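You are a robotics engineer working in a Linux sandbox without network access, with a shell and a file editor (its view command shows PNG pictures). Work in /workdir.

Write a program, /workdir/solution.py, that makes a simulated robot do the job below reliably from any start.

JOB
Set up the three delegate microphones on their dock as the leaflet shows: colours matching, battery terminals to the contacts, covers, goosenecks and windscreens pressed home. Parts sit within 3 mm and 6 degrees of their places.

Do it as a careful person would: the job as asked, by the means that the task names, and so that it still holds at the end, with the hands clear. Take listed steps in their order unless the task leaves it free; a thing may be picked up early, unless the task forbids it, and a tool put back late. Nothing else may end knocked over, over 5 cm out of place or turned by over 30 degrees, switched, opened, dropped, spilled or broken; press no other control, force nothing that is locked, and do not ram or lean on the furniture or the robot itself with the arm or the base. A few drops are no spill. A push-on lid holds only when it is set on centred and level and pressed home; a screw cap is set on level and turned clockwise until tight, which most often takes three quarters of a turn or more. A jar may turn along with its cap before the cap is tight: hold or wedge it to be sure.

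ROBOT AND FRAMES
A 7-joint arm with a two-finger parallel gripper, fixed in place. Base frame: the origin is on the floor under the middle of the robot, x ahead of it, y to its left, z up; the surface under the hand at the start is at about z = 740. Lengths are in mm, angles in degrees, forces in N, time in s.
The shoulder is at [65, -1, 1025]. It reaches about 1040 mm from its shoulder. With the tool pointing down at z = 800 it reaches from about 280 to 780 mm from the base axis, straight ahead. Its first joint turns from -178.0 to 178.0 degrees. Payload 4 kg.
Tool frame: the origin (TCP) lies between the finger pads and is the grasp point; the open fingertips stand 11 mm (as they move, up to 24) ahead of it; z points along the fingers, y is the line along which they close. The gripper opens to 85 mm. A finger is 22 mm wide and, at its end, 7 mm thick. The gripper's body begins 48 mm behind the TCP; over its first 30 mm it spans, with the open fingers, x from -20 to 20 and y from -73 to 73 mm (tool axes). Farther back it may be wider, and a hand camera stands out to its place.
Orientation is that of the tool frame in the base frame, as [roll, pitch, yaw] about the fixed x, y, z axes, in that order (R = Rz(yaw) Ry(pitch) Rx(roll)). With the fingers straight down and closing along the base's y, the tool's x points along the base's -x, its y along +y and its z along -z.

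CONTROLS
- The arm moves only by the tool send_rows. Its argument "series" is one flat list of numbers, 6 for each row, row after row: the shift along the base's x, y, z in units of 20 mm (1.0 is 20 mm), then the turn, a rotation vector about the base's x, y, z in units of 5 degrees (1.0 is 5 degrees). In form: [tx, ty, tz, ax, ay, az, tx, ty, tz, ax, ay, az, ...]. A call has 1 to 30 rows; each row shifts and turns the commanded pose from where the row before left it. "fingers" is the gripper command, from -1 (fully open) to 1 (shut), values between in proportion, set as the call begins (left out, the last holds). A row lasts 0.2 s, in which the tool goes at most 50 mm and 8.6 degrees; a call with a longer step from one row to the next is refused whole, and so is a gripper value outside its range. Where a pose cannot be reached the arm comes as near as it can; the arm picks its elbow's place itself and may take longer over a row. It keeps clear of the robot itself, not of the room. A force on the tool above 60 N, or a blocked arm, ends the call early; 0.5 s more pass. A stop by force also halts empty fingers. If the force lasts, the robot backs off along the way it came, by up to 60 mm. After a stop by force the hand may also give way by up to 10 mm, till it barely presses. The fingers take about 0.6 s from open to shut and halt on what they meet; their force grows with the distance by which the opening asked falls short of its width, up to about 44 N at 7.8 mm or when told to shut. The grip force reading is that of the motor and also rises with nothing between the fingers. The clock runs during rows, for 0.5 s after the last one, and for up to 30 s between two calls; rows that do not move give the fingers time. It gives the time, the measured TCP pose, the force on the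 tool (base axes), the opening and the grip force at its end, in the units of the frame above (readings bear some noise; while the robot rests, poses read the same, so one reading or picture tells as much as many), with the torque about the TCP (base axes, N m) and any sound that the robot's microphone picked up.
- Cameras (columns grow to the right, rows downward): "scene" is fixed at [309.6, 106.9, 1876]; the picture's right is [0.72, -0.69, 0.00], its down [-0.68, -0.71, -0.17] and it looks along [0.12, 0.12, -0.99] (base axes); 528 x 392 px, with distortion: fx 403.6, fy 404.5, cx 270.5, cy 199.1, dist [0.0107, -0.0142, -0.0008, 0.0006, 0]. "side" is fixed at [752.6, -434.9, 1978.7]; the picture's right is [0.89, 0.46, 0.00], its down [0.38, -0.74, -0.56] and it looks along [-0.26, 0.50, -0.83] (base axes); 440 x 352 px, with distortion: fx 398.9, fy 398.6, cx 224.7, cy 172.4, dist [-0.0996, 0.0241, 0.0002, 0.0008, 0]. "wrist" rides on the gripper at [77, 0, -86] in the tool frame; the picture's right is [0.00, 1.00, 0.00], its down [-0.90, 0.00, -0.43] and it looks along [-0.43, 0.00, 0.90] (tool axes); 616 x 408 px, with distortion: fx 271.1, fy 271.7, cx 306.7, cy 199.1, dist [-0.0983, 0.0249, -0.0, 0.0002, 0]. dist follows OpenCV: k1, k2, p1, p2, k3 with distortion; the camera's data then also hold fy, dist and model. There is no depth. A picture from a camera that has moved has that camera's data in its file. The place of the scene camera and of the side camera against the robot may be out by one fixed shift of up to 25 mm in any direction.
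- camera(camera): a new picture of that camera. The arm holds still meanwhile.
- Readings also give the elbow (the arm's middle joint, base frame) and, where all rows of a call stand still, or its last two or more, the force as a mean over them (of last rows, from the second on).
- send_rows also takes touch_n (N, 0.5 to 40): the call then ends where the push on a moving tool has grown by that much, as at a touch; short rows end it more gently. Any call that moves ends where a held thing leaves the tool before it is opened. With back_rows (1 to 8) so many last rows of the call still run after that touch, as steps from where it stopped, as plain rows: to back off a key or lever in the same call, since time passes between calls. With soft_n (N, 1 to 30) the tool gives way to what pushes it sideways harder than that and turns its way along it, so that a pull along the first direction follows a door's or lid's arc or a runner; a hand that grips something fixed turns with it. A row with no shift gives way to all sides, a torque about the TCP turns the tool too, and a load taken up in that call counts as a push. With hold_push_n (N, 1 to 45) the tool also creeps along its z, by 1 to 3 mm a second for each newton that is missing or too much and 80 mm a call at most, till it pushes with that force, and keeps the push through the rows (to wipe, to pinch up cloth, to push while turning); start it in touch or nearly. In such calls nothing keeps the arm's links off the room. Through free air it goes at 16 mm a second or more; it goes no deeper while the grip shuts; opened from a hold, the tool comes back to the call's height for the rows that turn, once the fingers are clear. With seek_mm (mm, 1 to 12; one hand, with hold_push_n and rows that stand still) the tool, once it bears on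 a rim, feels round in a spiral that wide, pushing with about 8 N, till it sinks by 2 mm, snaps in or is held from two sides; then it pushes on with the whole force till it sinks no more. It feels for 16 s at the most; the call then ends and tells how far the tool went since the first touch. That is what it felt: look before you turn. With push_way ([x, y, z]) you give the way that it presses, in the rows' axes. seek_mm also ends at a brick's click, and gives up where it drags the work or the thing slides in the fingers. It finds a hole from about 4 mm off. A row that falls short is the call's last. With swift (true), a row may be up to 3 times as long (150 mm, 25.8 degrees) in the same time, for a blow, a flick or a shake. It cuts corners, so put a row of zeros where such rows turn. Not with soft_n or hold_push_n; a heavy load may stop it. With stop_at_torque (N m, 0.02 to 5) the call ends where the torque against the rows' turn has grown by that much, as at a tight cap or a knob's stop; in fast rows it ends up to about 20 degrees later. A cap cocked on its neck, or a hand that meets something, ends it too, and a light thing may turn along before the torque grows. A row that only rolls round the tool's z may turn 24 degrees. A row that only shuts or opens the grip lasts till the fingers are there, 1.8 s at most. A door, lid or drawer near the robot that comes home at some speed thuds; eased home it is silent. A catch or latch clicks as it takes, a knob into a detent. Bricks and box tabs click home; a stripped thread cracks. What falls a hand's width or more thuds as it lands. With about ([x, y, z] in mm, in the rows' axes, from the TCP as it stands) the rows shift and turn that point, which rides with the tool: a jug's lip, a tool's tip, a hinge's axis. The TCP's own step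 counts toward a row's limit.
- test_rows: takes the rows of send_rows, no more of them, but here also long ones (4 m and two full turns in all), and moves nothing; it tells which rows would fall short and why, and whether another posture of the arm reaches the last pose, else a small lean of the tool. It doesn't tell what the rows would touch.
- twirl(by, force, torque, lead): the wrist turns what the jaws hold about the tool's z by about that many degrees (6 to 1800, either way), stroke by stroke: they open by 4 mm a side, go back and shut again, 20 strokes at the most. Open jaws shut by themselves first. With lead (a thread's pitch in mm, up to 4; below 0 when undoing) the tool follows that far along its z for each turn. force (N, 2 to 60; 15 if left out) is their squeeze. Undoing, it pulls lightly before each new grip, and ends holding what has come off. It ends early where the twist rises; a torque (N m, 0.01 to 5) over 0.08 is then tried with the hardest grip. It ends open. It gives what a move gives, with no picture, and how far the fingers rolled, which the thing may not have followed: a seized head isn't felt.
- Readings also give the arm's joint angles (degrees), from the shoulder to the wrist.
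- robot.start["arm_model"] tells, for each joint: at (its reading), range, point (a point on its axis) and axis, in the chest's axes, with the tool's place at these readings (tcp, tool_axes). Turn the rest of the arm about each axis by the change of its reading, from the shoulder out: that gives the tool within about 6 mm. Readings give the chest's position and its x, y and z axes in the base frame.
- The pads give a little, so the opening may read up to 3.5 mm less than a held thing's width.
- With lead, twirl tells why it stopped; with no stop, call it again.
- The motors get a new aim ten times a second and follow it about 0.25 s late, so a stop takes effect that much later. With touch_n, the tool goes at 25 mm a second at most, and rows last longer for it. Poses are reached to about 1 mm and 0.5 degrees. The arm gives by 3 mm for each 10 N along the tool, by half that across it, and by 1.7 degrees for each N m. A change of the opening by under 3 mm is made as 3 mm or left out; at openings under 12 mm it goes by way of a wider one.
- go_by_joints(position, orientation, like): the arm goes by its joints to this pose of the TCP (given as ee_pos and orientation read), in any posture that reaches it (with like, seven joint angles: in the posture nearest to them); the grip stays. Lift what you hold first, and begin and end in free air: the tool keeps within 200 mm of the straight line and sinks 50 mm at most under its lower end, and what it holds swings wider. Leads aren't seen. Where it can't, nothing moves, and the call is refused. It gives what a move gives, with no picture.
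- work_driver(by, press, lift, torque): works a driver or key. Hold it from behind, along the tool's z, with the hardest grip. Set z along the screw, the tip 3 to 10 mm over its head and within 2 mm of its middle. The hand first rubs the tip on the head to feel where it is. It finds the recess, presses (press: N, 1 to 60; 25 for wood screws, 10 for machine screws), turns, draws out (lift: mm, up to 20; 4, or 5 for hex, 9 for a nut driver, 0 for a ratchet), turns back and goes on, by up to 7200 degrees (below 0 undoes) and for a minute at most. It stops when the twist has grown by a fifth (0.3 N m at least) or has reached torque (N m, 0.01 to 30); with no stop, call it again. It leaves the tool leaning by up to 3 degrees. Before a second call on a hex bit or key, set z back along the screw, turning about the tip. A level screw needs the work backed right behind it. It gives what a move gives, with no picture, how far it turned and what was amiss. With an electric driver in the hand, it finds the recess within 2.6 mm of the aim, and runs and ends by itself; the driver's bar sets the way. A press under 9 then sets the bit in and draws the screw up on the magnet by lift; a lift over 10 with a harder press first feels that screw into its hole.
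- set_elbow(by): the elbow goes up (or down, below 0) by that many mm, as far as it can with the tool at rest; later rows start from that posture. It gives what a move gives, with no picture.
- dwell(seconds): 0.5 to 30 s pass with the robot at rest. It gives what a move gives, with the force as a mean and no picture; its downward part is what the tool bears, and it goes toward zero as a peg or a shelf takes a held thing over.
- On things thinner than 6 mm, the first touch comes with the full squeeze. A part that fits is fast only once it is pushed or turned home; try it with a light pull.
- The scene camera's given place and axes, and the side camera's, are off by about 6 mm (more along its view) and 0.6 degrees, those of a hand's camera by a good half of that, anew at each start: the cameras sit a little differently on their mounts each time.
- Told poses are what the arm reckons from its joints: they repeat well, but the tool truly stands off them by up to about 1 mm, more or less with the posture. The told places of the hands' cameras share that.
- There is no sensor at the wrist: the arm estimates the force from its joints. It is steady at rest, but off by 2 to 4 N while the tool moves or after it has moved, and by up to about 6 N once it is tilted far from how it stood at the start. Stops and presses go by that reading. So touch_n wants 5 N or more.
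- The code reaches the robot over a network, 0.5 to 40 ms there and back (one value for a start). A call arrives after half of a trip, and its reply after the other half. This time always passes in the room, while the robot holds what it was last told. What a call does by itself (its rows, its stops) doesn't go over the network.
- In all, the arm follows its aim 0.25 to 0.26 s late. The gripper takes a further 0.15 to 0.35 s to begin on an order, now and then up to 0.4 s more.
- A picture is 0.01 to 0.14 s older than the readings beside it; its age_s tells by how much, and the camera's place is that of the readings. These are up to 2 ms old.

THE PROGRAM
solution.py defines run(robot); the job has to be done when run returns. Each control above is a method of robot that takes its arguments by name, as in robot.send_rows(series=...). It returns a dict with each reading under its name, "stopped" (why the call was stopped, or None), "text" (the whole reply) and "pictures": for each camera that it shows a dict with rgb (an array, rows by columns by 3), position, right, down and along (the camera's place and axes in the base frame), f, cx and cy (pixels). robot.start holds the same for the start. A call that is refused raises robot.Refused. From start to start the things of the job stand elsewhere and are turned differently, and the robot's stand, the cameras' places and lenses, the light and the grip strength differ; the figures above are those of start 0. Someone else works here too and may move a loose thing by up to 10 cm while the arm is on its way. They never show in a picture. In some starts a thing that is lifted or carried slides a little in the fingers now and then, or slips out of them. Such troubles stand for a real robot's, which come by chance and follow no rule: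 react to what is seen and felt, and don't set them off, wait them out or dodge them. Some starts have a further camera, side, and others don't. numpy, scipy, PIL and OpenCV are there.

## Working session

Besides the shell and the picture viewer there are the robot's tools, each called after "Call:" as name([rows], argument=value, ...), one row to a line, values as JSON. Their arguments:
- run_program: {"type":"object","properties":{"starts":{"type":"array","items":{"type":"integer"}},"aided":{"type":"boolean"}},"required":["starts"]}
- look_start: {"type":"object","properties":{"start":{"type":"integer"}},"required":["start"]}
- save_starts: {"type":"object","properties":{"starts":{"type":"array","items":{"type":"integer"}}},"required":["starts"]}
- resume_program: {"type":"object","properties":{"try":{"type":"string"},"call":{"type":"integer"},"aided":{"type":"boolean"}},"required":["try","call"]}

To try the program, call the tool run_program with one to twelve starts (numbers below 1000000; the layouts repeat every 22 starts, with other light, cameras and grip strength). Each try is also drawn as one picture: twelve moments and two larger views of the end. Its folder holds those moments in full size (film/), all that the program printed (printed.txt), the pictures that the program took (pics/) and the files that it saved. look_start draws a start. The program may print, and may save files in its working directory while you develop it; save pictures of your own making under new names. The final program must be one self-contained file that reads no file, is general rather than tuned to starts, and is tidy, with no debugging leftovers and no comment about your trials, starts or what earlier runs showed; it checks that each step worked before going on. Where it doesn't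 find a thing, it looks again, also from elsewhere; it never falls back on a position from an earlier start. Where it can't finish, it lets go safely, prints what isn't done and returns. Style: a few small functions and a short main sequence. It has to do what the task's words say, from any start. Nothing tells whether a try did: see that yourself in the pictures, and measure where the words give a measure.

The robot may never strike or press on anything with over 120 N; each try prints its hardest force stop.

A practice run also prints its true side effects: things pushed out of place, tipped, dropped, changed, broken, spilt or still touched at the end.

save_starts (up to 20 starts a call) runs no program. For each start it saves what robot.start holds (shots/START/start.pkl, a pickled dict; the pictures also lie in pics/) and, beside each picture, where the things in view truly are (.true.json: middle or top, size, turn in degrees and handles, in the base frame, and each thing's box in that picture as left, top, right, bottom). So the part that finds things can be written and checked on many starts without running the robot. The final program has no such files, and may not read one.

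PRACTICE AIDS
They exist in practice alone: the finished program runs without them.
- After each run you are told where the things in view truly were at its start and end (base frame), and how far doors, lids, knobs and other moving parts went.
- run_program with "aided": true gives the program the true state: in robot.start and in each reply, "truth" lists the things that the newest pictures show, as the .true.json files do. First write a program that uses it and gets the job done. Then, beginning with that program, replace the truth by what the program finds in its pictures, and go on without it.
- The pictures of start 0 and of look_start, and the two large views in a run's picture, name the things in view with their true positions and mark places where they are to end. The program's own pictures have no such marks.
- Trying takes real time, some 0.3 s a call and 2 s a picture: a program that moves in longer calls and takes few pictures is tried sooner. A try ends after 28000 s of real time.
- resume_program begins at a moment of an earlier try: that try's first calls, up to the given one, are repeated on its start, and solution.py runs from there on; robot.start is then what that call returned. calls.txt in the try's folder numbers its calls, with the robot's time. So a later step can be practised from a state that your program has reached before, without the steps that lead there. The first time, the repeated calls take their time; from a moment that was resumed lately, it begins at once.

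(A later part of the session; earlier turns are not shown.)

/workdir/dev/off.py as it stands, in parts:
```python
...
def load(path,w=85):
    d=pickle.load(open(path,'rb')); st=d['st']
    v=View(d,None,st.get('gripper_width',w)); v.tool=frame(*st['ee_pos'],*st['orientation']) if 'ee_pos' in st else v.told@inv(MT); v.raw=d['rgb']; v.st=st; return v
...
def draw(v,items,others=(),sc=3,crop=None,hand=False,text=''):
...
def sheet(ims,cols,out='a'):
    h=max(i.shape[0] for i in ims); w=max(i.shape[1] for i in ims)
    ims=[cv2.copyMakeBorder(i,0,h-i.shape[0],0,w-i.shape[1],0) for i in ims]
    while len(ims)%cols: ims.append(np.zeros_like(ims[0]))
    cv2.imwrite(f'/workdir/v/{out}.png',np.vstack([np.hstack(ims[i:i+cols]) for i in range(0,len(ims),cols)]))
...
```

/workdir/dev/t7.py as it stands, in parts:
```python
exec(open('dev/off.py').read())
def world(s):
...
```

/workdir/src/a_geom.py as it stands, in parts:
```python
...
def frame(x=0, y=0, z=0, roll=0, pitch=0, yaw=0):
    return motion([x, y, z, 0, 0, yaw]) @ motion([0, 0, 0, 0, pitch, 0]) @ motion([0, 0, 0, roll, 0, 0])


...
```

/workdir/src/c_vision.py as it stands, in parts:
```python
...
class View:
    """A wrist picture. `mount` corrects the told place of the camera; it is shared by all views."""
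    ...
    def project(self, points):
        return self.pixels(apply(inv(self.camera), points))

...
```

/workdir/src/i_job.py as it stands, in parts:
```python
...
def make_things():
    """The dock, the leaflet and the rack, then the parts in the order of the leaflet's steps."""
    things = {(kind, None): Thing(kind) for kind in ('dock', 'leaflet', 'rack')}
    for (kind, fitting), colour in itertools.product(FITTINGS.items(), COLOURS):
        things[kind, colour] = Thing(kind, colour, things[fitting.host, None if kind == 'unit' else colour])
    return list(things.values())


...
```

```bash
cd /workdir; grep -v "SEARCH" runs/011_start2/log.txt | grep -v "^  #.*send" | cut -c1-200 | sed -n 1,175p
```

```text
  #4 set_ n0 d[0.0, 0.0, 0.0] {'by': 200} t10.3 p[100.7, 457.9, 1130.0][179.9, -15.1, 175.0] F[-0.4, 1.2, -0.3] w85.3/0.0 q[71, 22, -6, 66, -13, 94, 98]  
  #5 LOOK v1
  #7 LOOK v2
  #9 LOOK v3
  #11 set_ n0 d[0.0, 0.0, 0.0] {'by': 200} t21.6 p[519.8, 8.4, 1129.9][-179.8, -15.0, 91.3] F[-0.8, 1.4, -0.1] w85.3/0.0 q[7, 22, 26, 67, -24, 98, 107]  
  #12 LOOK v4
  #14 set_ n0 d[0.0, 0.0, 0.0] {'by': 200} t26.6 p[470.2, -208.7, 1129.8][180.0, -14.9, 62.8] F[-0.2, 1.8, 0.2] w85.3/0.3 q[-25, 21, 19, 67, -21, 96, 104]  
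  #15 LOOK v5
  #17 set_ n0 d[0.0, 0.0, 0.0] {'by': 200} t30.9 p[323.8, -376.5, 1130.2][-180.0, -15.0, 34.7] F[1.0, 0.4, 0.4] w85.3/0.0 q[-48, 22, 28, 68, -24, 98, 107]  
  #18 LOOK v6
  #20 LOOK v7
  #22 LOOK v8
  #24 set_ n0 d[0.0, 0.0, 0.0] {'by': 200} t58.9 p[496.0, 7.4, 976.7][179.9, -0.1, -103.5] F[-0.7, 1.2, -0.5] w85.3/0.1 q[22, 22, 30, 94, -12, 66, -93]  
  #25 LOOK v9
CALIB 0.75 [3.2, -0.5, -2.1, -0.1, -0.4, 0.1] [506.5, 50.0, 739.5, -0.0, 0.0, -90.1]
===== unit (red) call 25 cpu 66
PLAN unit (red) cost 2.4 direct axis 0 open 78 tool [538.2, 262.9, 772.5, -180.0, 0.0, 178.7] -> [513.1, 144.9, 786.1, -180.0, -0.0, -0.1]
  #30 set_ n0 d[0.0, 0.0, 0.0] {'by': 200} t108.9 p[538.8, 261.8, 835.8][-179.7, 0.0, 178.6] F[-0.3, 0.4, 0.2] w78.0/0.0 q[19, 45, -17, 81, 14, 56, 139]  
  #31 LOOK v10
  FIT unit (red) sup 0.86 moved [0.2, 0.7, 0.1, -0.0, -0.1, -0.1] to [540.4, 263.5, 739.4, -0.1, 0.0, 88.7]
  AGREE 1.04
  #38 set_ n0 d[0.0, 0.0, 0.0] {'by': 200} t124.8 p[512.9, 145.7, 814.8][179.7, 0.1, 0.3] F[-0.4, 1.4, -2.9] w58.0/38.4 q[33, 40, 23, 99, -20, 46, 0]  
  #39 LOOK v11
  FIT unit (red) sup 0.76 moved [1.0, -0.0, -0.7, -0.2, 0.4, -0.0] to [512.2, 145.4, 782.0, -0.4, -0.5, -89.7]
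  FIT dock sup 0.75 moved [-0.2, 0.0, 0.3, -0.1, -0.0, 0.1] to [506.3, 50.0, 739.8, 0.0, -0.1, -90.0]
  BROUGHT miss [0.19, 0.23, 0.04, 0.3, -0.38, -0.18]
  #41 LOOK v12
  FIT unit (red) sup 0.75 moved [-0.3, -0.1, 0.0, -0.1, -0.0, 0.0] to [510.3, 144.6, 766.6, -0.4, -0.5, -89.8]
  FIT dock sup 0.66 moved [-0.3, 0.2, 0.3, -0.0, -0.0, 0.1] to [506.1, 50.2, 740.1, 0.1, -0.1, -89.9]
  BROUGHT miss [-0.04, -0.13, -0.31, 0.49, -0.41, -0.15]
  FELT unit (red) True off seat [0.1, -0.1, -0.3]
  #47 LOOK v13
===== unit (green) call 47 cpu 67
PLAN unit (green) cost 0.0 direct axis 0 open 78 tool [476.4, 487.8, 772.2, 180.0, 0.0, 111.3] -> [512.5, 50.3, 786.7, 179.9, 0.1, 0.1]
  #50 LOOK v14
  FIT unit (green) sup 0.84 moved [-0.4, 0.2, 0.0, -0.0, -0.0, 0.4] to [476.7, 486.2, 739.1, 0.1, -0.0, 21.7]
  AGREE 0.93
  #56 LOOK v15
  FIT unit (green) sup 0.76 moved [1.8, -0.2, 0.3, -0.1, 0.4, -0.1] to [512.3, 50.5, 783.1, -0.6, -0.3, -90.1]
  FIT dock sup 0.64 moved [-0.3, -0.3, -0.5, 0.1, 0.0, 0.0] to [505.8, 50.0, 739.6, 0.0, -0.0, -89.9]
  BROUGHT miss [-0.25, -0.06, -0.04, 0.25, -0.5, 0.22]
  #61 LOOK v16
  FIT unit (green) sup 0.76 moved [-0.1, 0.1, -0.1, -0.1, -0.1, -0.0] to [510.4, 50.1, 766.5, -0.4, -0.4, -90.2]
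  FIT dock sup 0.61 moved [-0.1, 0.2, 0.1, 0.1, -0.0, -0.0] to [505.7, 50.2, 739.7, 0.1, 0.0, -89.9]
  BROUGHT miss [-0.32, -0.26, 0.54, 0.0, -0.29, 0.22]
  FELT unit (green) False off seat [0.7, 0.1, 0.1]
  #70 LOOK v17
===== unit (blue) call 70 cpu 69
PLAN unit (blue) cost 0.0 direct axis 0 open 78 tool [545.6, 349.7, 772.5, 180.0, 0.0, -1.5] -> [512.2, -44.8, 786.3, -180.0, -0.1, 0.1]
  #73 LOOK v18
  FIT unit (blue) sup 0.88 moved [-0.7, 1.1, -0.4, -0.0, -0.0, 0.1] to [542.9, 350.9, 739.0, 0.0, -0.0, -91.5]
  AGREE 1.02
  #79 LOOK v19
  FIT unit (blue) sup 0.77 moved [-0.3, 0.2, -0.1, -0.2, -0.0, -0.2] to [510.4, -44.3, 782.5, 0.1, -0.3, -90.2]
  FIT dock sup 0.79 moved [-0.5, 0.0, -0.5, 0.1, 0.1, -0.0] to [505.2, 50.2, 739.3, 0.0, 0.1, -90.0]
  BROUGHT miss [0.08, -0.02, 0.02, 0.42, 0.13, 0.24]
  #84 LOOK v20
  FIT unit (blue) sup 0.77 moved [-0.2, -0.0, 0.1, -0.1, -0.0, 0.0] to [509.5, -44.8, 766.1, 0.1, -0.4, -90.2]
  FIT dock sup 0.74 moved [-0.2, 0.4, -0.1, 0.0, -0.0, -0.1] to [505.0, 50.6, 739.2, 0.0, 0.2, -90.0]
  BROUGHT miss [-0.09, 0.04, -0.21, 0.56, 0.13, 0.14]
  FELT unit (blue) True off seat [0.3, -0.1, 1.1]
  #89 LOOK v21
===== battery (red) call 89 cpu 70
PLAN battery (red) cost 2.4 direct axis 0 open 46.4 tool [370.1, 220.2, 770.9, -180.0, 0.0, 45.4] -> [511.4, 145.3, 798.8, -179.9, 0.0, -179.9]
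  #92 LOOK v22
  FIT battery (red) sup 0.93 moved [-0.6, 1.3, -0.1, -0.0, -0.0, 0.3] to [368.8, 220.8, 739.6, 0.0, -0.0, 135.8]
  AGREE 0.90
  #99 set_ n0 d[0.0, 0.0, 0.0] {'by': 200} t221.9 p[511.8, 145.6, 840.1][-179.7, 0.3, 179.8] F[-0.8, 1.0, -1.2] w26.5/39.0 q[4, 38, -22, 97, 18, 48, 146]  
  #100 LOOK v23
  FIT battery (red) sup 0.95 moved [0.1, -0.4, 0.4, -0.1, 0.3, 0.1] to [513.3, 145.0, 808.6, 0.0, -0.4, -90.1]
  FIT unit (red) sup 0.93 moved [2.1, -0.2, -0.1, 0.0, -0.0, 0.2] to [512.5, 145.1, 753.3, 0.1, -0.1, -89.7]
  BROUGHT miss [-0.17, -0.09, -0.32, 0.24, -0.05, 0.41]
  #102 LOOK v24
  FIT battery (red) sup 0.82 moved [-0.1, -0.2, 0.0, -0.1, -0.1, 0.0] to [514.6, 145.0, 793.4, 0.2, -0.4, -90.1]
  FIT unit (red) sup 0.92 moved [-0.0, -0.2, -0.0, 0.0, -0.1, -0.0] to [512.5, 144.9, 753.3, 0.2, -0.1, -89.8]
  BROUGHT miss [-0.12, -0.06, -1.4, 0.31, 0.03, 0.35]
  FELT battery (red) True off seat [-0.3, -0.2, 11.3]
  #106 LOOK v25
===== battery (green) call 106 cpu 70
PLAN battery (green) cost 0.7 direct axis 0 open 46.4 tool [640.0, 92.3, 771.1, 180.0, -0.0, 73.3] -> [511.1, 50.2, 798.7, -180.0, -0.1, 0.1]
  #110 LOOK v26
  FIT battery (green) sup 0.87 moved [-0.6, 0.6, -0.1, 0.0, -0.0, 0.4] to [639.7, 93.8, 739.7, 0.0, -0.0, -16.3]
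  AGREE 0.81
  #116 LOOK v27
  FIT battery (green) sup 0.72 moved [0.7, -0.1, -0.0, -0.0, -0.2, -0.0] to [512.8, 50.4, 808.5, 0.3, 0.1, -89.6]
  FIT unit (green) sup 0.89 moved [0.4, 0.0, -0.3, -0.0, 0.0, -0.3] to [510.6, 50.2, 752.9, 0.1, 0.0, -90.2]
  BROUGHT miss [-0.18, -0.12, 0.2, -0.04, 0.23, -0.56]
  #119 LOOK v28
  FIT battery (green) sup 0.84 moved [0.4, 0.0, 0.3, -0.0, -0.6, -0.0] to [513.2, 50.4, 792.7, 0.8, 0.0, -89.7]
  FIT unit (green) sup 0.89 moved [-0.1, 0.2, 0.1, -0.0, 0.1, 0.0] to [510.5, 50.4, 753.0, -0.0, 0.0, -90.2]
  BROUGHT miss [-0.12, -0.85, -0.22, -0.0, -0.14, 0.27]
  FELT battery (green) True off seat [0.3, 0.6, 11.7]
  #128 LOOK v29
===== battery (blue) call 128 cpu 71
PLAN battery (blue) cost 0.6 direct axis 0 open 46.4 tool [378.0, -227.3, 770.9, -180.0, 0.0, -96.0] -> [510.4, -44.5, 797.9, -179.8, -0.0, -0.0]
  #131 set_ n0 d[0.0, 0.0, 0.0] {'by': 200} t271.4 p[377.8, -227.3, 835.7][-180.0, 0.0, -95.9] F[-0.4, -0.8, -0.1] w46.3/0.1 q[-22, 29, 18, 115, -14, 38, -46]  
  #132 LOOK v30
  FIT battery (blue) sup 0.85 moved [0.4, 0.8, -0.1, -0.0, -0.0, -1.1] to [378.2, -227.5, 739.6, -0.0, 0.0, 172.9]
  AGREE 0.71
  #138 LOOK v31
  FIT battery (blue) sup 0.78 moved [-0.3, -0.0, -0.1, -0.0, -0.2, -0.1] to [510.8, -44.1, 807.7, 0.2, 0.2, -89.9]
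  FIT unit (blue) sup 0.84 moved [0.7, -0.0, 0.9, -0.0, -0.0, 0.3] to [510.0, -44.4, 753.3, 0.0, 0.1, -89.7]
  BROUGHT miss [-0.56, 0.36, -0.36, -0.03, 0.25, 0.14]
  #144 LOOK v32
  FIT battery (blue) sup 0.78 moved [0.8, -0.2, 0.1, -0.0, -0.4, -0.1] to [513.4, -45.0, 793.4, 0.6, 0.1, -90.0]
  FIT unit (blue) sup 0.87 moved [1.1, -0.2, -0.5, -0.0, -0.1, -0.4] to [511.1, -44.6, 752.7, 0.1, 0.1, -90.1]
  BROUGHT miss [0.04, -0.01, 0.33, -0.05, 0.46, -0.16]
  FELT battery (blue) True off seat [-0.1, 0.6, 12.5]
  #149 LOOK v33
===== cover (red) call 149 cpu 72
PLAN cover (red) cost 2.0 direct axis 0 open 28 tool [372.7, 478.9, 769.1, -180.0, 0.0, 66.1] -> [514.3, 145.0, 815.0, 179.9, -0.1, 0.2]
  #152 LOOK v34
  FIT cover (red) sup 0.88 moved [-1.2, 0.1, -0.2, 0.0, -0.0, -0.2] to [371.6, 479.0, 739.1, -0.0, 0.0, 155.9]
  AGREE 1.04
  #158 LOOK v35
  FIT cover (red) sup 0.88 moved [0.2, -0.3, -0.1, 0.1, -0.5, 0.0] to [515.4, 145.1, 808.3, -0.6, 0.2, 90.3]
  FIT unit (red) sup 0.87 moved [-1.3, 0.6, -0.2, -0.0, 0.1, 0.0] to [511.1, 145.5, 753.0, 0.1, -0.1, -89.7]
  BROUGHT miss [0.28, 0.1, -0.17, 0.12, 0.51, -0.08]
  #162 LOOK v36
  FIT cover (red) sup 0.67 moved [0.4, -0.2, -0.3, 0.0, -0.4, 0.0] to [513.2, 145.2, 792.9, -1.0, 0.2, 90.4]
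  FIT unit (red) sup 0.86 moved [0.2, -0.1, 0.2, -0.0, 0.0, 0.0] to [511.4, 145.3, 753.2, 0.1, -0.1, -89.7]
  BROUGHT miss [-0.24, 0.11, -0.11, 0.09, 0.04, 0.21]
  FELT cover (red) True off seat [0.4, 0.1, 0.9]
  PRESSED True
  #177 LOOK v37
===== cover (green) call 177 cpu 73
PLAN cover (green) cost 2.9 direct axis 0 open 28 tool [280.3, 190.3, 770.6, 180.0, 10.0, 120.0] -> [516.4, 50.4, 816.3, -180.0, 10.0, -0.2]
  #180 set_ n0 d[0.0, 0.0, 0.0] {'by': 200} t342.6 p[277.6, 193.5, 835.3][179.6, 10.2, 119.9] F[-0.1, -0.2, 0.2] w28.1/0.1 q[32, 24, -25, 129, 33, 38, 37]  
  #181 LOOK v38
  FIT cover (green) sup 0.96 moved [-0.9, 1.7, -0.2, 0.0, 0.0, 0.0] to [281.3, 188.5, 739.2, -0.0, 0.0, -149.9]
  AGREE 1.06
  #187 LOOK v39
  FIT cover (green) sup 0.78 moved [-0.0, -0.4, -0.2, 0.0, 0.1, -0.0] to [513.3, 49.7, 808.1, 0.3, 0.1, 90.1]
  FIT unit (green) sup 0.83 moved [0.1, -0.3, -0.0, -0.0, -0.0, 0.1] to [510.6, 50.1, 753.0, 0.0, -0.0, -90.1]
  BROUGHT miss [0.3, -0.4, -0.39, 0.07, -0.37, -0.26]
  #193 LOOK v40
  FIT cover (green) sup 0.63 moved [-0.0, 0.7, -0.2, 0.0, -0.1, 0.0] to [512.2, 51.2, 793.2, 0.2, 0.0, 90.2]
  FIT unit (green) sup 0.86 moved [-0.1, 0.3, 0.3, -0.0, 0.0, -0.1] to [510.5, 50.4, 753.3, -0.0, -0.0, -90.2]
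  BROUGHT miss [0.11, 0.23, -0.07, 0.0, -0.1, -0.4]
  FELT cover (green) True off seat [0.5, -0.0, 1.3]
  PRESSED True
  #205 LOOK v41
===== cover (blue) call 205 cpu 73
PLAN cover (blue) cost 2.0 direct axis 0 open 28 tool [342.0, 314.7, 768.9, 180.0, 0.0, -19.4] -> [513.0, -44.7, 814.4, -179.9, -0.1, -0.1]
  #208 LOOK v42
  FIT cover (blue) sup 0.85 moved [-0.9, 1.5, -0.1, -0.0, -0.0, 0.6] to [341.1, 316.1, 739.1, -0.0, 0.0, 71.2]
  AGREE 0.97
  #214 LOOK v43
  FIT cover (blue) sup 0.92 moved [-0.4, -0.3, -1.1, 0.0, -0.4, -0.0] to [512.6, -45.2, 807.4, -0.3, -0.0, 89.5]
  FIT unit (blue) sup 0.88 moved [-0.8, 0.1, 0.3, -0.0, -0.0, 0.0] to [510.3, -44.5, 753.0, 0.1, 0.1, -90.1]
  BROUGHT miss [-0.51, -0.2, 0.13, 0.06, 0.24, 0.43]
  #220 LOOK v44
  FIT cover (blue) sup 0.85 moved [-0.2, 0.0, -0.3, 0.0, -0.1, 0.0] to [512.5, -44.3, 792.6, -0.5, -0.1, 89.5]
  FIT unit (blue) sup 0.87 moved [-0.3, 0.1, 0.3, -0.0, 0.1, -0.0] to [510.0, -44.3, 753.4, 0.0, 0.1, -90.1]
  BROUGHT miss [-0.11, -0.15, -0.32, 0.01, 0.43, 0.41]
  FELT cover (blue) False off seat [0.5, -0.3, 0.9]
  PRESSED True
  #231 LOOK v45
===== gooseneck (red) call 231 cpu 74
PLAN gooseneck (red) cost 0.0 direct axis 1 open 29.7 tool [538.0, -216.2, 921.2, 180.0, 0.0, -50.5] -> [563.1, 146.0, 941.2, 179.9, -0.1, -9.7]
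  #234 LOOK v46
  FIT gooseneck (red) sup 0.85 moved [-1.0, 0.3, -0.0, -0.0, 0.0, -1.0] to [537.0, -216.0, 754.2, -0.0, -0.1, -91.4]
  AGREE 0.89
  #240 LOOK v47
  FIT gooseneck (red) sup 0.77 moved [-0.3, 0.1, -0.0, 0.0, 0.1, 0.0] to [563.9, 145.4, 810.2, -0.2, -0.2, -9.5]
  FIT unit (red) sup 0.90 moved [1.2, 0.4, -0.2, -0.0, -0.0, -0.1] to [512.6, 145.7, 753.0, 0.1, -0.1, -89.8]
  BROUGHT miss [0.08, 0.04, 0.3, 0.1, 0.1, -0.35]
  #245 LOOK v48
  FIT gooseneck (red) sup 0.62 moved [1.7, -0.7, 0.0, -0.2, -0.8, 0.0] to [566.2, 145.2, 793.7, -0.2, -1.0, -9.5]
  FIT unit (red) sup 0.85 moved [-0.5, -0.1, -0.1, 0.0, 0.0, 0.0] to [512.1, 145.6, 752.8, 0.0, -0.1, -89.8]
  BROUGHT miss [0.14, 0.21, 0.03, 0.02, 0.05, 0.07]
  FELT gooseneck (red) True off seat [0.7, -0.0, 1.7]
  PRESSED True
  #257 LOOK v49
===== gooseneck (green) call 257 cpu 76
```

View /workdir/runs/011_start2/film.png

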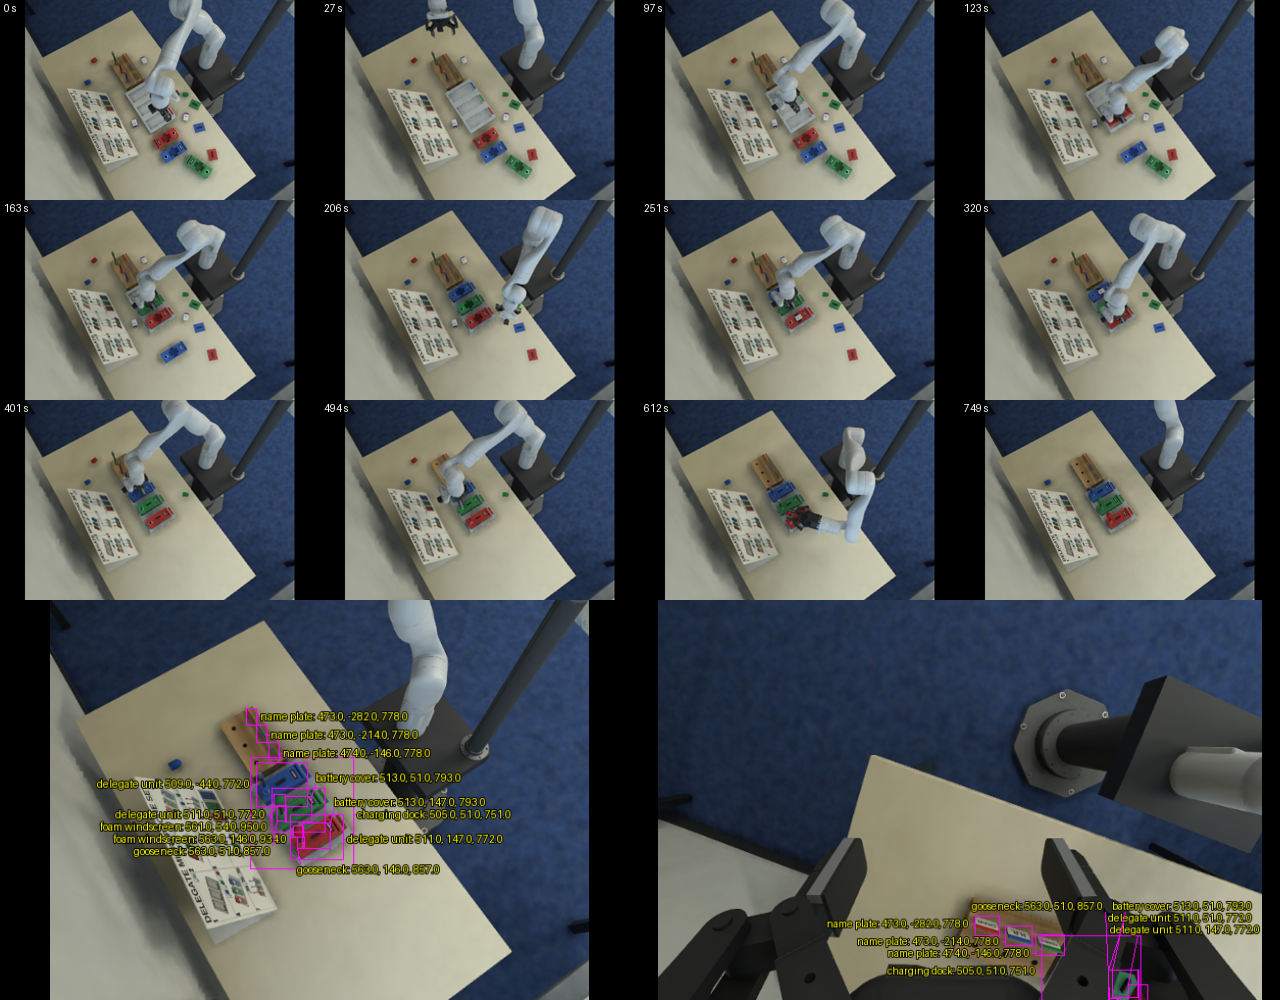

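```bash
cd /workdir; sed -n '/===== windscreen (red)/,$p' runs/011_start2/log.txt | cut -c1-235 | sed -n 1,140p
```

```text
===== windscreen (red) call 327 cpu 79
PLAN windscreen (red) cost 4.6 direct axis 1 open 46 tool [641.0, -395.2, 766.5, -180.0, 0.0, -168.9] -> [555.2, 156.5, 933.3, -19.6, 89.9, -69.4]
  #328 send n1 d[0.0, 0.0, 0.0] {'fingers': -0.08235294117647052} t541.2 p[562.1, -44.5, 1005.7][179.7, -0.1, 29.8] F[-2.0, 0.9, -1.0] w46.8/0.1 q[-8, 28, -6, 76, 3, 75, 33]  
  #329 send n30 d[42.0, -168.6, -97.5] {} t548.5 p[605.2, -212.2, 907.9][175.3, 3.0, -81.7] F[-1.8, 0.0, 0.5] w46.8/0.0 q[-13, 49, 21, 59, -15, 80, -51]  
  #330 send n24 d[36.9, -182.1, -76.6] {} t554.6 p[641.8, -394.5, 830.6][-179.8, 0.4, -168.8] F[0.0, 0.3, 0.8] w46.8/0.0 q[-26, 69, 34, 31, -32, 84, -125]  
  #331 set_ n0 d[0.0, 0.0, 0.0] {'by': 200} t555.6 p[642.1, -395.5, 830.7][-179.8, 0.4, -168.8] F[-0.1, 1.3, 0.5] w46.8/0.1 q[-28, 69, 30, 31, -28, 84, -126]  
  #332 LOOK v60
  FIT windscreen (red) sup 1.00 moved [-0.5, 0.5, -0.1, -0.0, 0.0, 0.6] to [622.4, -398.3, 752.9, 69.7, 90.0, 81.3]
  AGREE 1.27
  FIT windscreen (red) sup 0.76 moved [-7.3, -0.6, -0.0, -0.0, 0.0, 0.4] to [651.9, -392.2, 753.0, 23.2, 90.0, -145.3]
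  AGREE 0.80
  #333 send n1 d[-1.6, 1.0, 0.7] {} t556.6 p[640.2, -394.3, 831.1][179.8, 0.0, -168.8] F[-0.1, -0.8, -0.1] w46.3/0.1 q[-28, 69, 30, 30, -28, 85, -126]  
  #334 send n13 d[0.3, -0.2, -64.7] {'touch_n': 10} t559.7 p[640.2, -393.5, 765.6][-179.8, -0.4, -168.2] F[-1.1, 0.9, 0.8] w46.3/0.0 q[-27, 72, 30, 35, -28, 77, -125]  
  #335 send n1 d[0.0, 0.0, 0.0] {'fingers': 0.44705882352941173} t560.9 p[640.5, -393.9, 767.3][-179.7, -0.3, -168.2] F[-1.5, 0.2, 1.7] w21.6/20.2 q[-27, 72, 30, 35, -28, 77, -125]  
!!!! windscreen (red): the fingers did not close on it
  #336 send n5 d[0.0, 0.0, 60.0] {} t561.9 p[639.4, -394.4, 796.6][-179.7, -0.3, -168.3] F[-2.0, 0.2, 0.0] w24.7/0.1 q[-27, 70, 30, 34, -28, 80, -125] stopped in row 3: the held thing left the tool; the commanded pose is now the measur
  #337 send n1 d[0.0, 0.0, 0.0] {'fingers': -1.0} t563.4 p[639.3, -394.7, 796.8][-179.7, -0.3, -168.2] F[-1.1, -1.2, -0.3] w85.3/0.0 q[-27, 70, 30, 34, -28, 80, -125]  
  #338 send n14 d[-44.9, -38.3, 154.2] {} t566.8 p[594.6, -432.4, 950.5][179.9, -0.2, -104.3] F[-0.5, 0.9, 0.3] w85.3/0.0 q[-36, 64, 22, 18, -19, 100, -62]  
  #339 LOOK v61
  #340 send n23 d[64.7, 94.9, 0.5] {} t572.0 p[659.4, -337.4, 950.6][179.8, 0.3, 35.8] F[-0.7, -0.8, 0.7] w85.3/0.0 q[-28, 63, 8, 18, -7, 99, 67]  
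  #341 LOOK v62
  SEARCH windscreen (red) [(np.float64(0.87), [622.5, -400.6, 752.6, 41.9, 90.0, 55.1]), (np.float64(0.87), [622.5, -400.5, 752.6, 39.6, 90.0, 52.5])]
PLAN windscreen (red) cost 4.6 direct axis 1 open 46 tool [640.5, -396.4, 766.1, 180.0, 0.0, -166.8] -> [555.2, 156.5, 933.3, -19.6, 89.9, -69.4]
  #342 send n1 d[0.0, 0.0, 0.0] {'fingers': -0.08235294117647052} t573.8 p[659.4, -337.5, 950.6][179.8, 0.3, 35.8] F[-0.6, -0.7, 0.5] w46.3/0.0 q[-28, 63, 8, 18, -7, 99, 67]  
  #343 send n30 d[-18.8, -56.4, -115.4] {} t580.4 p[640.7, -395.0, 835.8][-179.9, -0.3, -160.2] F[-0.5, -0.3, 0.7] w46.3/0.1 q[-27, 69, 32, 30, -29, 86, -118]  
  #344 send n3 d[-0.0, -2.5, -4.1] {} t581.5 p[640.3, -397.0, 831.4][-179.9, -0.2, -166.7] F[-1.0, 0.9, 0.6] w46.3/0.1 q[-28, 69, 32, 29, -30, 85, -124]  
  #345 set_ n0 d[0.0, 0.0, 0.0] {'by': 200} t582.7 p[640.4, -397.0, 831.6][-179.8, -0.2, -166.7] F[-1.5, -0.6, -0.6] w46.3/0.0 q[-29, 69, 25, 30, -23, 84, -126]  
  #346 LOOK v63
  FIT windscreen (red) sup 1.00 moved [-0.3, 0.5, -0.1, 0.0, 0.0, -0.0] to [622.2, -400.1, 752.5, 67.2, 90.0, 80.3]
  AGREE 1.27
  FIT windscreen (red) sup 0.67 moved [-6.4, -0.9, -0.0, -0.0, 0.0, 0.0] to [652.1, -393.1, 752.5, 15.9, 90.0, -150.9]
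  AGREE 0.74
  #347 send n1 d[-0.1, 1.1, -0.6] {} t583.6 p[640.5, -395.6, 831.6][179.9, 0.2, -167.2] F[-1.8, -0.5, -0.1] w46.3/0.0 q[-29, 68, 24, 30, -23, 84, -126]  
  #348 send n14 d[-0.2, -0.3, -65.6] {'touch_n': 10} t587.0 p[640.2, -395.5, 765.1][180.0, -0.1, -166.8] F[0.2, 0.5, 1.6] w46.3/0.1 q[-28, 72, 24, 34, -23, 76, -125]  
  #349 send n1 d[0.0, 0.0, 0.0] {'fingers': 0.44705882352941173} t588.1 p[640.2, -395.4, 765.1][180.0, -0.1, -166.8] F[0.1, 0.5, 1.9] w23.7/0.5 q[-28, 72, 24, 34, -23, 76, -125]  
  #350 send n2 d[0.0, 0.0, 25.0] {} t589.4 p[640.0, -395.1, 790.0][180.0, -0.1, -166.8] F[-0.7, -1.5, 0.5] w23.7/0.3 q[-28, 70, 24, 33, -23, 79, -125]  
  #351 send n30 d[-178.2, 207.4, 225.0] {} t596.6 p[462.4, -188.5, 1015.6][153.5, -20.1, -93.8] F[0.1, -1.8, -0.7] w23.7/0.7 q[-1, 37, 18, 69, 13, 97, -82]  
  #352 send n30 d[8.3, 113.3, 0.0] {} t603.2 p[470.5, -74.5, 1015.0][111.8, 28.8, 6.8] F[-0.7, -5.3, -2.2] w23.7/0.4 q[24, 40, -4, 97, 56, 97, -25]  
  #353 send n25 d[85.7, 230.2, -37.7] {} t608.7 p[556.0, 156.0, 977.0][-74.3, 90.0, -124.3] F[0.5, -3.3, -1.4] w23.7/0.5 q[50, 57, -5, 96, 81, 99, 26]  
  #354 LOOK v64
  FIT windscreen (red) sup 0.61 moved [0.8, 0.1, 0.3, 0.1, 0.1, 0.0] to [565.0, 146.4, 958.8, -0.0, 0.1, -50.0]
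  FIT gooseneck (red) sup 0.58 moved [0.1, -0.1, 0.0, 0.2, 0.1, -0.0] to [564.1, 145.7, 773.9, 0.1, 0.1, -9.8]
  #355 send n4 d[-0.7, -1.0, -15.9] {} t610.2 p[555.5, 155.0, 961.8][-82.2, 90.0, -132.3] F[-1.3, -4.7, -2.3] w23.7/0.4 q[50, 58, -5, 96, 80, 99, 24]  
  BROUGHT miss [-0.18, 0.06, -0.7, 0.07, -0.0, 0.27]
  #356 LOOK v65
  FIT windscreen (red) sup 0.62 moved [0.0, -0.1, -0.1, 0.0, 0.0, 0.0] to [564.5, 145.3, 943.4, -0.0, 0.1, -50.1]
  FIT gooseneck (red) sup 0.82 moved [0.0, 0.1, 1.1, 0.0, -0.0, -0.0] to [564.1, 145.8, 774.9, 0.1, 0.1, -9.8]
  #357 send n3 d[-0.3, 0.2, -0.5] {} t611.5 p[555.5, 154.9, 961.7][-82.1, 90.0, -132.1] F[-0.4, -2.4, -2.8] w23.7/1.0 q[50, 58, -5, 96, 80, 99, 24]  
  #358 send n3 d[-0.3, 0.3, -0.4] {} t612.7 p[555.1, 155.3, 960.7][94.4, 90.0, 44.4] F[0.4, -3.7, -3.2] w23.7/0.4 q[50, 59, -5, 96, 80, 99, 24]  
  BROUGHT miss [0.12, -0.13, 0.61, 0.08, -0.06, 0.16]
  #359 send n13 d[0.0, 0.0, -18.4] {'touch_n': 8} t615.8 p[555.2, 155.4, 942.9][93.4, 90.0, 43.4] F[-0.1, -2.8, -1.6] w23.7/0.4 q[50, 61, -4, 96, 80, 98, 23]  
  FELT windscreen (red) False off seat [-0.0, 0.2, 8.6]
  #360 send n1 d[0.0, 0.0, 0.0] {'fingers': 0.15294117647058825} t617.0 p[555.2, 155.4, 942.9][-88.4, 89.9, -138.4] F[-0.3, -3.1, -1.7] w36.4/0.1 q[50, 61, -4, 96, 80, 98, 23]  
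  #361 send n5 d[-12.9, 15.3, 45.0] {} t618.5 p[542.0, 171.0, 988.0][-108.1, 89.9, -158.1] F[0.3, -3.0, -5.0] w36.4/0.0 q[52, 56, -5, 96, 79, 101, 27]  
  #362 LOOK v66
  #363 send n1 d[0.0, 0.0, 0.0] {'fingers': 1.0} t619.8 p[542.1, 170.8, 987.7][-99.2, 90.0, -149.2] F[-0.4, -2.9, -5.4] w0.0/31.2 q[52, 56, -5, 96, 79, 101, 27]  
  #364 send n30 d[22.2, -25.4, 19.1] {} t626.3 p[564.1, 145.7, 1007.9][-180.0, 0.1, 76.4] F[-0.9, 0.8, 0.0] w0.0/31.1 q[6, 33, -19, 71, 10, 78, 53]  
  #365 send n2 d[0.0, 0.0, 0.0] {} t627.2 p[563.9, 145.6, 1007.4][-180.0, 0.1, 76.4] F[-1.0, 0.9, 0.5] w0.0/31.5 q[6, 33, -19, 71, 10, 78, 53]  
  #366 LOOK v67
  #367 send n23 d[0.0, 0.0, -33.0] {'touch_n': 8} t632.5 p[564.2, 145.8, 976.5][-180.0, 0.1, 76.4] F[-1.7, 1.0, 4.1] w0.0/28.9 q[5, 34, -19, 75, 11, 73, 52]  snap
  #368 send n2 d[0.0, 0.0, 0.0] {} t633.4 p[564.2, 145.8, 976.5][-180.0, 0.1, 76.4] F[-1.8, 1.0, 4.2] w0.0/29.4 q[5, 34, -19, 75, 11, 73, 52]  
  PRESSED True
  #369 send n4 d[0.0, 0.0, 50.0] {} t634.8 p[564.1, 145.1, 1025.5][-180.0, 0.1, 76.4] F[-1.1, 0.7, -1.3] w0.0/31.5 q[6, 32, -19, 68, 10, 81, 53]  
  #370 LOOK v68
===== windscreen (green) call 370 cpu 82
PLAN windscreen (green) cost 5.6 direct axis 1 open 46 tool [282.4, 117.0, 766.5, 180.0, 45.0, 139.2] -> [558.7, 63.2, 947.3, -179.9, -45.0, -70.1]
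  #371 send n1 d[0.0, 0.0, 0.0] {'fingers': -0.08235294117647052} t636.1 p[564.0, 145.8, 1025.4][-180.0, 0.1, 76.4] F[-0.7, 0.7, -1.6] w46.3/0.0 q[6, 32, -19, 68, 10, 81, 53]  
  #372 send n26 d[-292.3, -19.5, -199.7] {} t641.8 p[271.4, 125.9, 825.1][179.4, 44.9, 138.6] F[-0.4, -1.6, 0.4] w46.3/0.1 q[63, 41, -23, 139, 63, 59, -7]  
  #373 LOOK v69
  FIT windscreen (green) sup 1.00 moved [-0.6, 1.3, 0.1, -0.0, -0.0, 0.4] to [306.5, 96.9, 752.4, 174.2, 90.0, -46.2]
  AGREE 1.27
  FIT windscreen (green) sup 1.00 moved [4.8, -3.6, 0.2, -0.0, -0.0, 0.4] to [283.9, 116.2, 752.5, 2.4, 90.0, -38.1]
  AGREE 1.27
  #374 send n1 d[-0.6, 1.4, 0.7] {} t642.8 p[270.8, 127.3, 825.4][-179.8, 45.0, 139.6] F[0.3, -1.5, -0.9] w46.3/0.2 q[63, 41, -24, 139, 62, 60, -6]  
  #375 send n13 d[10.8, -9.1, -58.7] {'touch_n': 10} t645.9 p[281.2, 118.0, 767.3][-179.7, 45.1, 140.0] F[0.2, -2.1, 0.0] w46.3/0.0 q[64, 52, -18, 140, 75, 55, -19]  
  #376 send n1 d[0.0, 0.0, 0.0] {'fingers': 0.44705882352941173} t647.2 p[281.1, 118.0, 767.4][-179.7, 45.0, 140.1] F[0.5, -1.7, 0.3] w23.9/0.9 q[64, 52, -18, 140, 75, 55, -19]  
  #377 send n2 d[0.0, 0.0, 25.0] {} t648.2 p[280.4, 117.8, 792.3][-179.8, 45.0, 140.1] F[-0.1, -1.4, -1.7] w23.9/1.2 q[63, 47, -20, 140, 71, 56, -14]  
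  #378 send n30 d[193.0, 9.4, 152.1] {} t655.0 p[474.3, 127.5, 943.2][141.1, -25.8, 4.9] F[-0.4, -2.2, -1.5] w23.7/0.8 q[51, 30, 6, 106, 47, 65, -79]  
  #379 send n14 d[85.1, -63.5, 47.1] {} t658.3 p[559.0, 63.9, 990.3][-179.7, -44.9, -70.1] F[-0.4, -0.3, -1.4] w23.9/1.3 q[45, 34, 21, 88, 36, 69, -113]  
  #380 LOOK v70
  FIT windscreen (green) sup 0.67 moved [0.3, -1.2, 0.9, 0.5, 0.2, 0.0] to [564.5, 48.8, 958.3, 0.2, 0.5, -69.9]
  FIT gooseneck (green) sup 0.87 moved [-0.4, -0.1, 0.0, 0.1, -0.0, 0.0] to [563.3, 49.7, 773.6, 0.1, -0.1, -10.0]
  #381 send n4 d[-1.4, 0.7, -15.7] {} t659.8 p[557.5, 64.7, 974.6][-179.7, -44.9, -70.1] F[-1.4, -3.3, -0.8] w23.7/1.0 q[45, 36, 21, 90, 36, 68, -115]  
  BROUGHT miss [0.1, -0.08, 0.03, -0.49, -0.08, -0.12]
  #382 LOOK v71
  FIT windscreen (green) sup 0.72 moved [-0.0, -0.0, -0.0, 0.1, 0.0, 0.0] to [563.0, 49.6, 942.5, 0.2, 0.6, -69.9]
  FIT gooseneck (green) sup 0.94 moved [0.1, 0.2, -0.0, -0.1, 0.1, -0.0] to [563.4, 49.8, 773.6, -0.1, -0.0, -10.0]
  #383 send n3 d[0.4, 0.9, -1.2] {} t661.1 p[558.3, 66.0, 972.7][-179.9, -45.7, -70.4] F[-0.2, -2.4, 0.9] w23.7/1.4 q[46, 36, 21, 89, 36, 68, -115]  
  #384 send n3 d[-0.3, -0.4, 0.7] {} t662.3 p[558.3, 65.7, 974.1][-179.9, -45.7, -70.4] F[-1.5, -2.8, 0.2] w23.9/1.4 q[46, 36, 21, 89, 36, 68, -115]  
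  #385 send n3 d[-0.3, -0.1, -0.7] {} t663.4 p[557.7, 64.9, 973.2][-179.9, -45.7, -70.4] F[-1.5, -1.5, 0.1] w23.7/0.7 q[46, 36, 21, 90, 36, 68, -115]  
  #386 send n3 d[0.3, 0.7, 0.2] {} t664.6 p[558.2, 66.0, 974.1][-179.9, -45.7, -70.4] F[-0.6, -2.5, 0.0] w23.7/0.5 q[46, 36, 21, 89, 36, 68, -115]  
  #387 send n3 d[-0.2, -0.4, -0.7] {} t665.7 p[557.9, 66.1, 973.2][-179.9, -45.7, -70.4] F[-0.5, -2.9, -0.4] w23.9/1.1 q[46, 36, 21, 89, 36, 68, -115]  
  BROUGHT miss [0.05, -0.47, 0.22, 0.06, 0.1, 0.32]
  #388 send n13 d[0.0, 0.0, -18.8] {'touch_n': 8} t667.5 p[558.4, 66.0, 963.9][-179.9, -45.7, -70.4] F[-1.6, -1.3, 1.1] w23.9/1.2 q[46, 37, 21, 90, 36, 67, -116] stopped in row 7: the held thing left the tool; the commanded pose is now
!!!! windscreen (green): it slipped out of the fingers
  #389 send n5 d[0.0, 0.0, 60.0] {} t669.0 p[557.7, 65.6, 1024.1][-179.8, -45.6, -70.4] F[-1.3, -2.3, -2.6] w23.9/0.7 q[46, 33, 22, 85, 35, 74, -110]  
  #390 send n1 d[0.0, 0.0, 0.0] {'fingers': -1.0} t670.8 p[557.7, 65.6, 1023.9][-179.9, -45.6, -70.4] F[-1.3, -2.2, -2.4] w85.3/0.0 q[46, 33, 22, 85, 35, 74, -111]  
  #391 send n17 d[45.5, -96.9, -18.9] {} t674.7 p[604.4, -30.8, 1004.1][179.9, -0.1, -64.1] F[-1.4, 0.1, 0.8] w85.3/0.0 q[1, 34, 8, 67, -4, 79, -58]  
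  #392 LOOK v72
  #393 send n30 d[-9.6, 132.2, 0.7] {} t681.4 p[594.2, 100.8, 1004.2][179.9, 0.3, 44.5] F[-0.5, -0.8, -0.3] w85.3/0.1 q[2, 35, -17, 66, 10, 80, 27]  
  #394 send n10 d[-8.6, 36.9, 0.2] {} t683.9 p[585.2, 137.8, 1004.2][179.9, 0.2, 75.6] F[0.0, -0.7, 0.2] w85.3/0.0 q[2, 36, -24, 66, 14, 80, 51]  
  #395 LOOK v73
  SEARCH windscreen (green) [(np.float64(0.13), [470.6, 290.0, 753.0, 0.7, 90.0, 132.3]), (np.float64(0.12), [433.5, 311.5, 753.0, -117.3, 90.0, -129.1])]
  #396 send n30 d[-287.8, -541.5, 110.1] {} t690.8 p[297.3, -403.7, 1113.5][-178.5, -13.2, 26.1] F[0.4, 0.1, 1.0] w85.3/0.1 q[-75, 23, -12, 67, -9, 92, 91]  
  #397 send n6 d[-80.1, -28.6, 15.7] {} t692.5 p[217.8, -432.3, 1128.8][-179.9, -15.1, 20.0] F[0.0, -0.1, 0.3] w85.3/0.0 q[-85, 22, -8, 66, -12, 94, 97]  
  #398 LOOK v74
  #399 send n14 d[185.8, 126.5, 1.2] {} t696.0 p[403.5, -305.5, 1129.6][-179.6, -15.2, 48.1] F[-2.1, 0.0, 0.7] w85.3/0.1 q[-63, 23, -18, 66, -8, 94, 94]  
  #400 LOOK v75
  #401 send n14 d[104.1, 199.4, 0.4] {} t699.5 p[507.8, -106.6, 1130.2][179.7, -14.9, 76.5] F[-1.6, -0.5, -0.3] w85.3/0.0 q[-41, 24, -29, 66, -4, 93, 90]  
  #402 set_ n0 d[0.0, 0.0, 0.0] {'by': 200} t701.0 p[507.7, -106.3, 1130.3][179.8, -14.9, 76.6] F[-0.6, -0.5, -0.6] w85.3/0.1 q[-30, 22, -11, 66, -11, 94, 96]  
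  #403 LOOK v76
  #404 send n14 d[-3.4, 225.4, -0.3] {} t704.4 p[504.2, 119.1, 1129.8][179.8, -14.9, 105.1] F[-1.1, 0.0, -0.1] w85.3/0.1 q[-8, 23, -22, 66, -7, 93, 93]  
  #405 LOOK v77
  #406 send n14 d[-109.6, 196.6, 0.2] {} t707.9 p[394.8, 316.0, 1130.1][-179.9, -15.0, 133.3] F[-0.5, -0.9, -0.8] w85.3/0.0 q[15, 24, -32, 65, -2, 93, 89]  
  #407 set_ n0 d[0.0, 0.0, 0.0] {'by': 200} t709.4 p[394.8, 315.5, 1130.0][-179.9, -15.0, 133.3] F[-0.6, 0.0, 0.9] w85.3/0.0 q[26, 22, -12, 66, -10, 94, 96]  
  #408 LOOK v78
  #409 send n14 d[-190.1, 121.2, 0.0] {} t712.9 p[204.5, 436.6, 1130.3][179.7, -15.0, 161.8] F[0.1, -0.3, -0.7] w85.3/0.0 q[49, 23, -21, 66, -7, 93, 93]  
  #410 LOOK v79
  #411 send n14 d[-224.4, 16.4, -0.3] {} t716.3 p[-19.8, 452.6, 1130.5][-179.6, -14.8, -170.0] F[-1.8, -0.2, 0.0] w85.3/0.1 q[72, 24, -31, 65, -3, 94, 89]  
  #412 set_ n0 d[0.0, 0.0, 0.0] {'by': 200} t717.8 p[-19.3, 452.7, 1130.2][-179.6, -14.8, -170.1] F[-1.8, 0.6, -1.9] w85.3/0.1 q[84, 22, -10, 66, -11, 94, 96]  
  #413 LOOK v80
  SEARCH windscreen (green) [(np.float64(0.08), [605.6, 138.6, 753.0, 2.6, 90.0, -154.4]), (np.float64(0.06), [576.8, 122.1, 753.0, 178.4, 90.0, -131.5])]
  #414 send n30 d[-0.2, -0.5, -0.2] {} t725.4 p[-19.8, 452.4, 1130.6][177.9, -14.2, 16.5] F[-0.6, 0.0, 0.5] w85.3/0.1 q[91, 24, -32, 65, 26, 99, -102]  
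  #415 send n3 d[-0.4, 0.8, -0.0] {} t726.5 p[-20.6, 453.1, 1129.7][179.8, -15.4, 10.3] F[-0.5, 0.5, 0.8] w85.3/0.0 q[90, 25, -35, 65, 29, 99, -110]  
  #416 set_ n0 d[0.0, 0.0, 0.0] {'by': 200} t727.4 p[-20.6, 453.0, 1129.8][179.8, -15.4, 10.3] F[-0.7, 0.5, 0.9] w85.3/0.0 q[90, 25, -35, 65, 29, 99, -110]  
  #417 LOOK v81
  #418 send n14 d[225.3, -16.3, 0.2] {} t730.9 p[205.5, 436.7, 1129.9][180.0, -14.8, -18.2] F[-1.7, -0.4, 0.7] w85.3/0.0 q[67, 23, -24, 66, 24, 97, -106]  
  #419 LOOK v82
  #420 send n14 d[189.1, -121.0, 0.1] {} t734.3 p[394.3, 314.9, 1130.2][180.0, -14.9, -47.0] F[-1.5, -0.4, 0.1] w85.3/0.2 q[44, 22, -15, 66, 20, 96, -104]  
  #421 LOOK v83
  #422 send n14 d[110.0, -195.8, -0.2] {} t737.8 p[504.3, 119.1, 1130.2][-180.0, -15.0, -74.7] F[-1.4, -0.2, -0.1] w84.8/0.1 q[23, 21, -4, 66, 16, 95, -100]  
  #423 LOOK v84
  #424 send n14 d[3.3, -225.2, -0.2] {} t741.2 p[507.3, -104.6, 1130.0][-179.9, -15.2, -103.5] F[-0.5, -1.5, -1.1] w85.3/0.1 q[0, 21, 6, 67, 13, 94, -98]  
  #425 LOOK v85
  #426 send n14 d[-103.7, -201.2, 0.0] {} t744.7 p[403.4, -306.6, 1130.2][179.9, -14.9, -131.7] F[-1.1, -0.2, 0.2] w84.8/0.0 q[-21, 22, 18, 67, 8, 94, -93]  
  #427 LOOK v86
  #428 send n14 d[-186.1, -125.7, -0.2] {} t748.2 p[218.1, -432.2, 1129.5][-180.0, -15.0, -160.2] F[-0.6, -0.7, 0.3] w84.8/0.0 q[-42, 22, 30, 67, 4, 93, -90]  
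  #429 set_ n0 d[0.0, 0.0, 0.0] {'by': 200} t749.0 p[218.2, -432.2, 1129.6][-180.0, -15.0, -160.1] F[-0.8, -0.9, 0.4] w85.3/0.1 q[-42, 22, 30, 67, 4, 93, -90]  
  #430 LOOK v87
  SEARCH windscreen (green) [(np.float64(0.05), [576.1, 122.7, 753.0, -176.1, 90.0, -127.7]), (np.float64(0.05), [626.3, 212.0, 753.0, 9.8, 90.0, -159.7])]
```

```bash
cd /workdir; cat >> dev/off.py <<'E'
_T={}
def V(run,n):
    "a logged view, with the things as they were believed to be"
    d=pickle.load(open(glob.glob(f'/workdir/runs/{run}*/v{n:03d}.pkl')[0],'rb')); d['rgb']=cv2.imdecode(d['rgb'],1); st=d['st']
    View.mount=d['mount']; v=View(d,frame(*st['ee_pos'],*st['orientation']),st['gripper_width']); v.raw=d['rgb']; v.st=st; v.d=d
    if not _T: _T.update({(t.kind,t.colour):t for t in make_things()})
    for k,c,p,done in d['things']: _T[k,c].pose=p; _T[k,c].done=done
    v.T=_T; v.things=list(_T.values()); return v
E
cat > dev/sv.py <<'E'
# sv.py run crop scale cols n[:kind[:colour]] ... : logged views, optionally with overlay
exec(open('dev/off.py').read())
run,crop,sc,cols=sys.argv[1],int(sys.argv[2]),float(sys.argv[3]),int(sys.argv[4]); ims=[]
for a in sys.argv[5:]:
    a=a.split(':'); v=V(run,int(a[0])); items=[]
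    for spec in a[1:]:
        k,c=(spec.split('.')+[None])[:2]; items+=[(t,t.pose) for t in v.things if t.kind.startswith(k) and (not c or t.colour[0]==c) and t.pose is not None]
    im=draw(v,items,[t for t,_ in items],sc)
    if crop:
        c=v.project(items[0][0].centre) if items else np.array([307,230]); c=np.clip(c*sc,crop/2,np.array(im.shape[1::-1])-crop/2).astype(int); im=im[c[1]-crop//2:c[1]+crop//2,c[0]-crop//2:c[0]+crop//2].copy()
    cv2.putText(im,a[0],(4,14),0,.5,(255,255,255),3); cv2.putText(im,a[0],(4,14),0,.5,(0,0,0),1); ims.append(im)
sheet(ims,cols)
E
python dev/sv.py 011 400 2 4 64 65 66 67 69 70 71 72:wi.g
```

```text
(no output)
```

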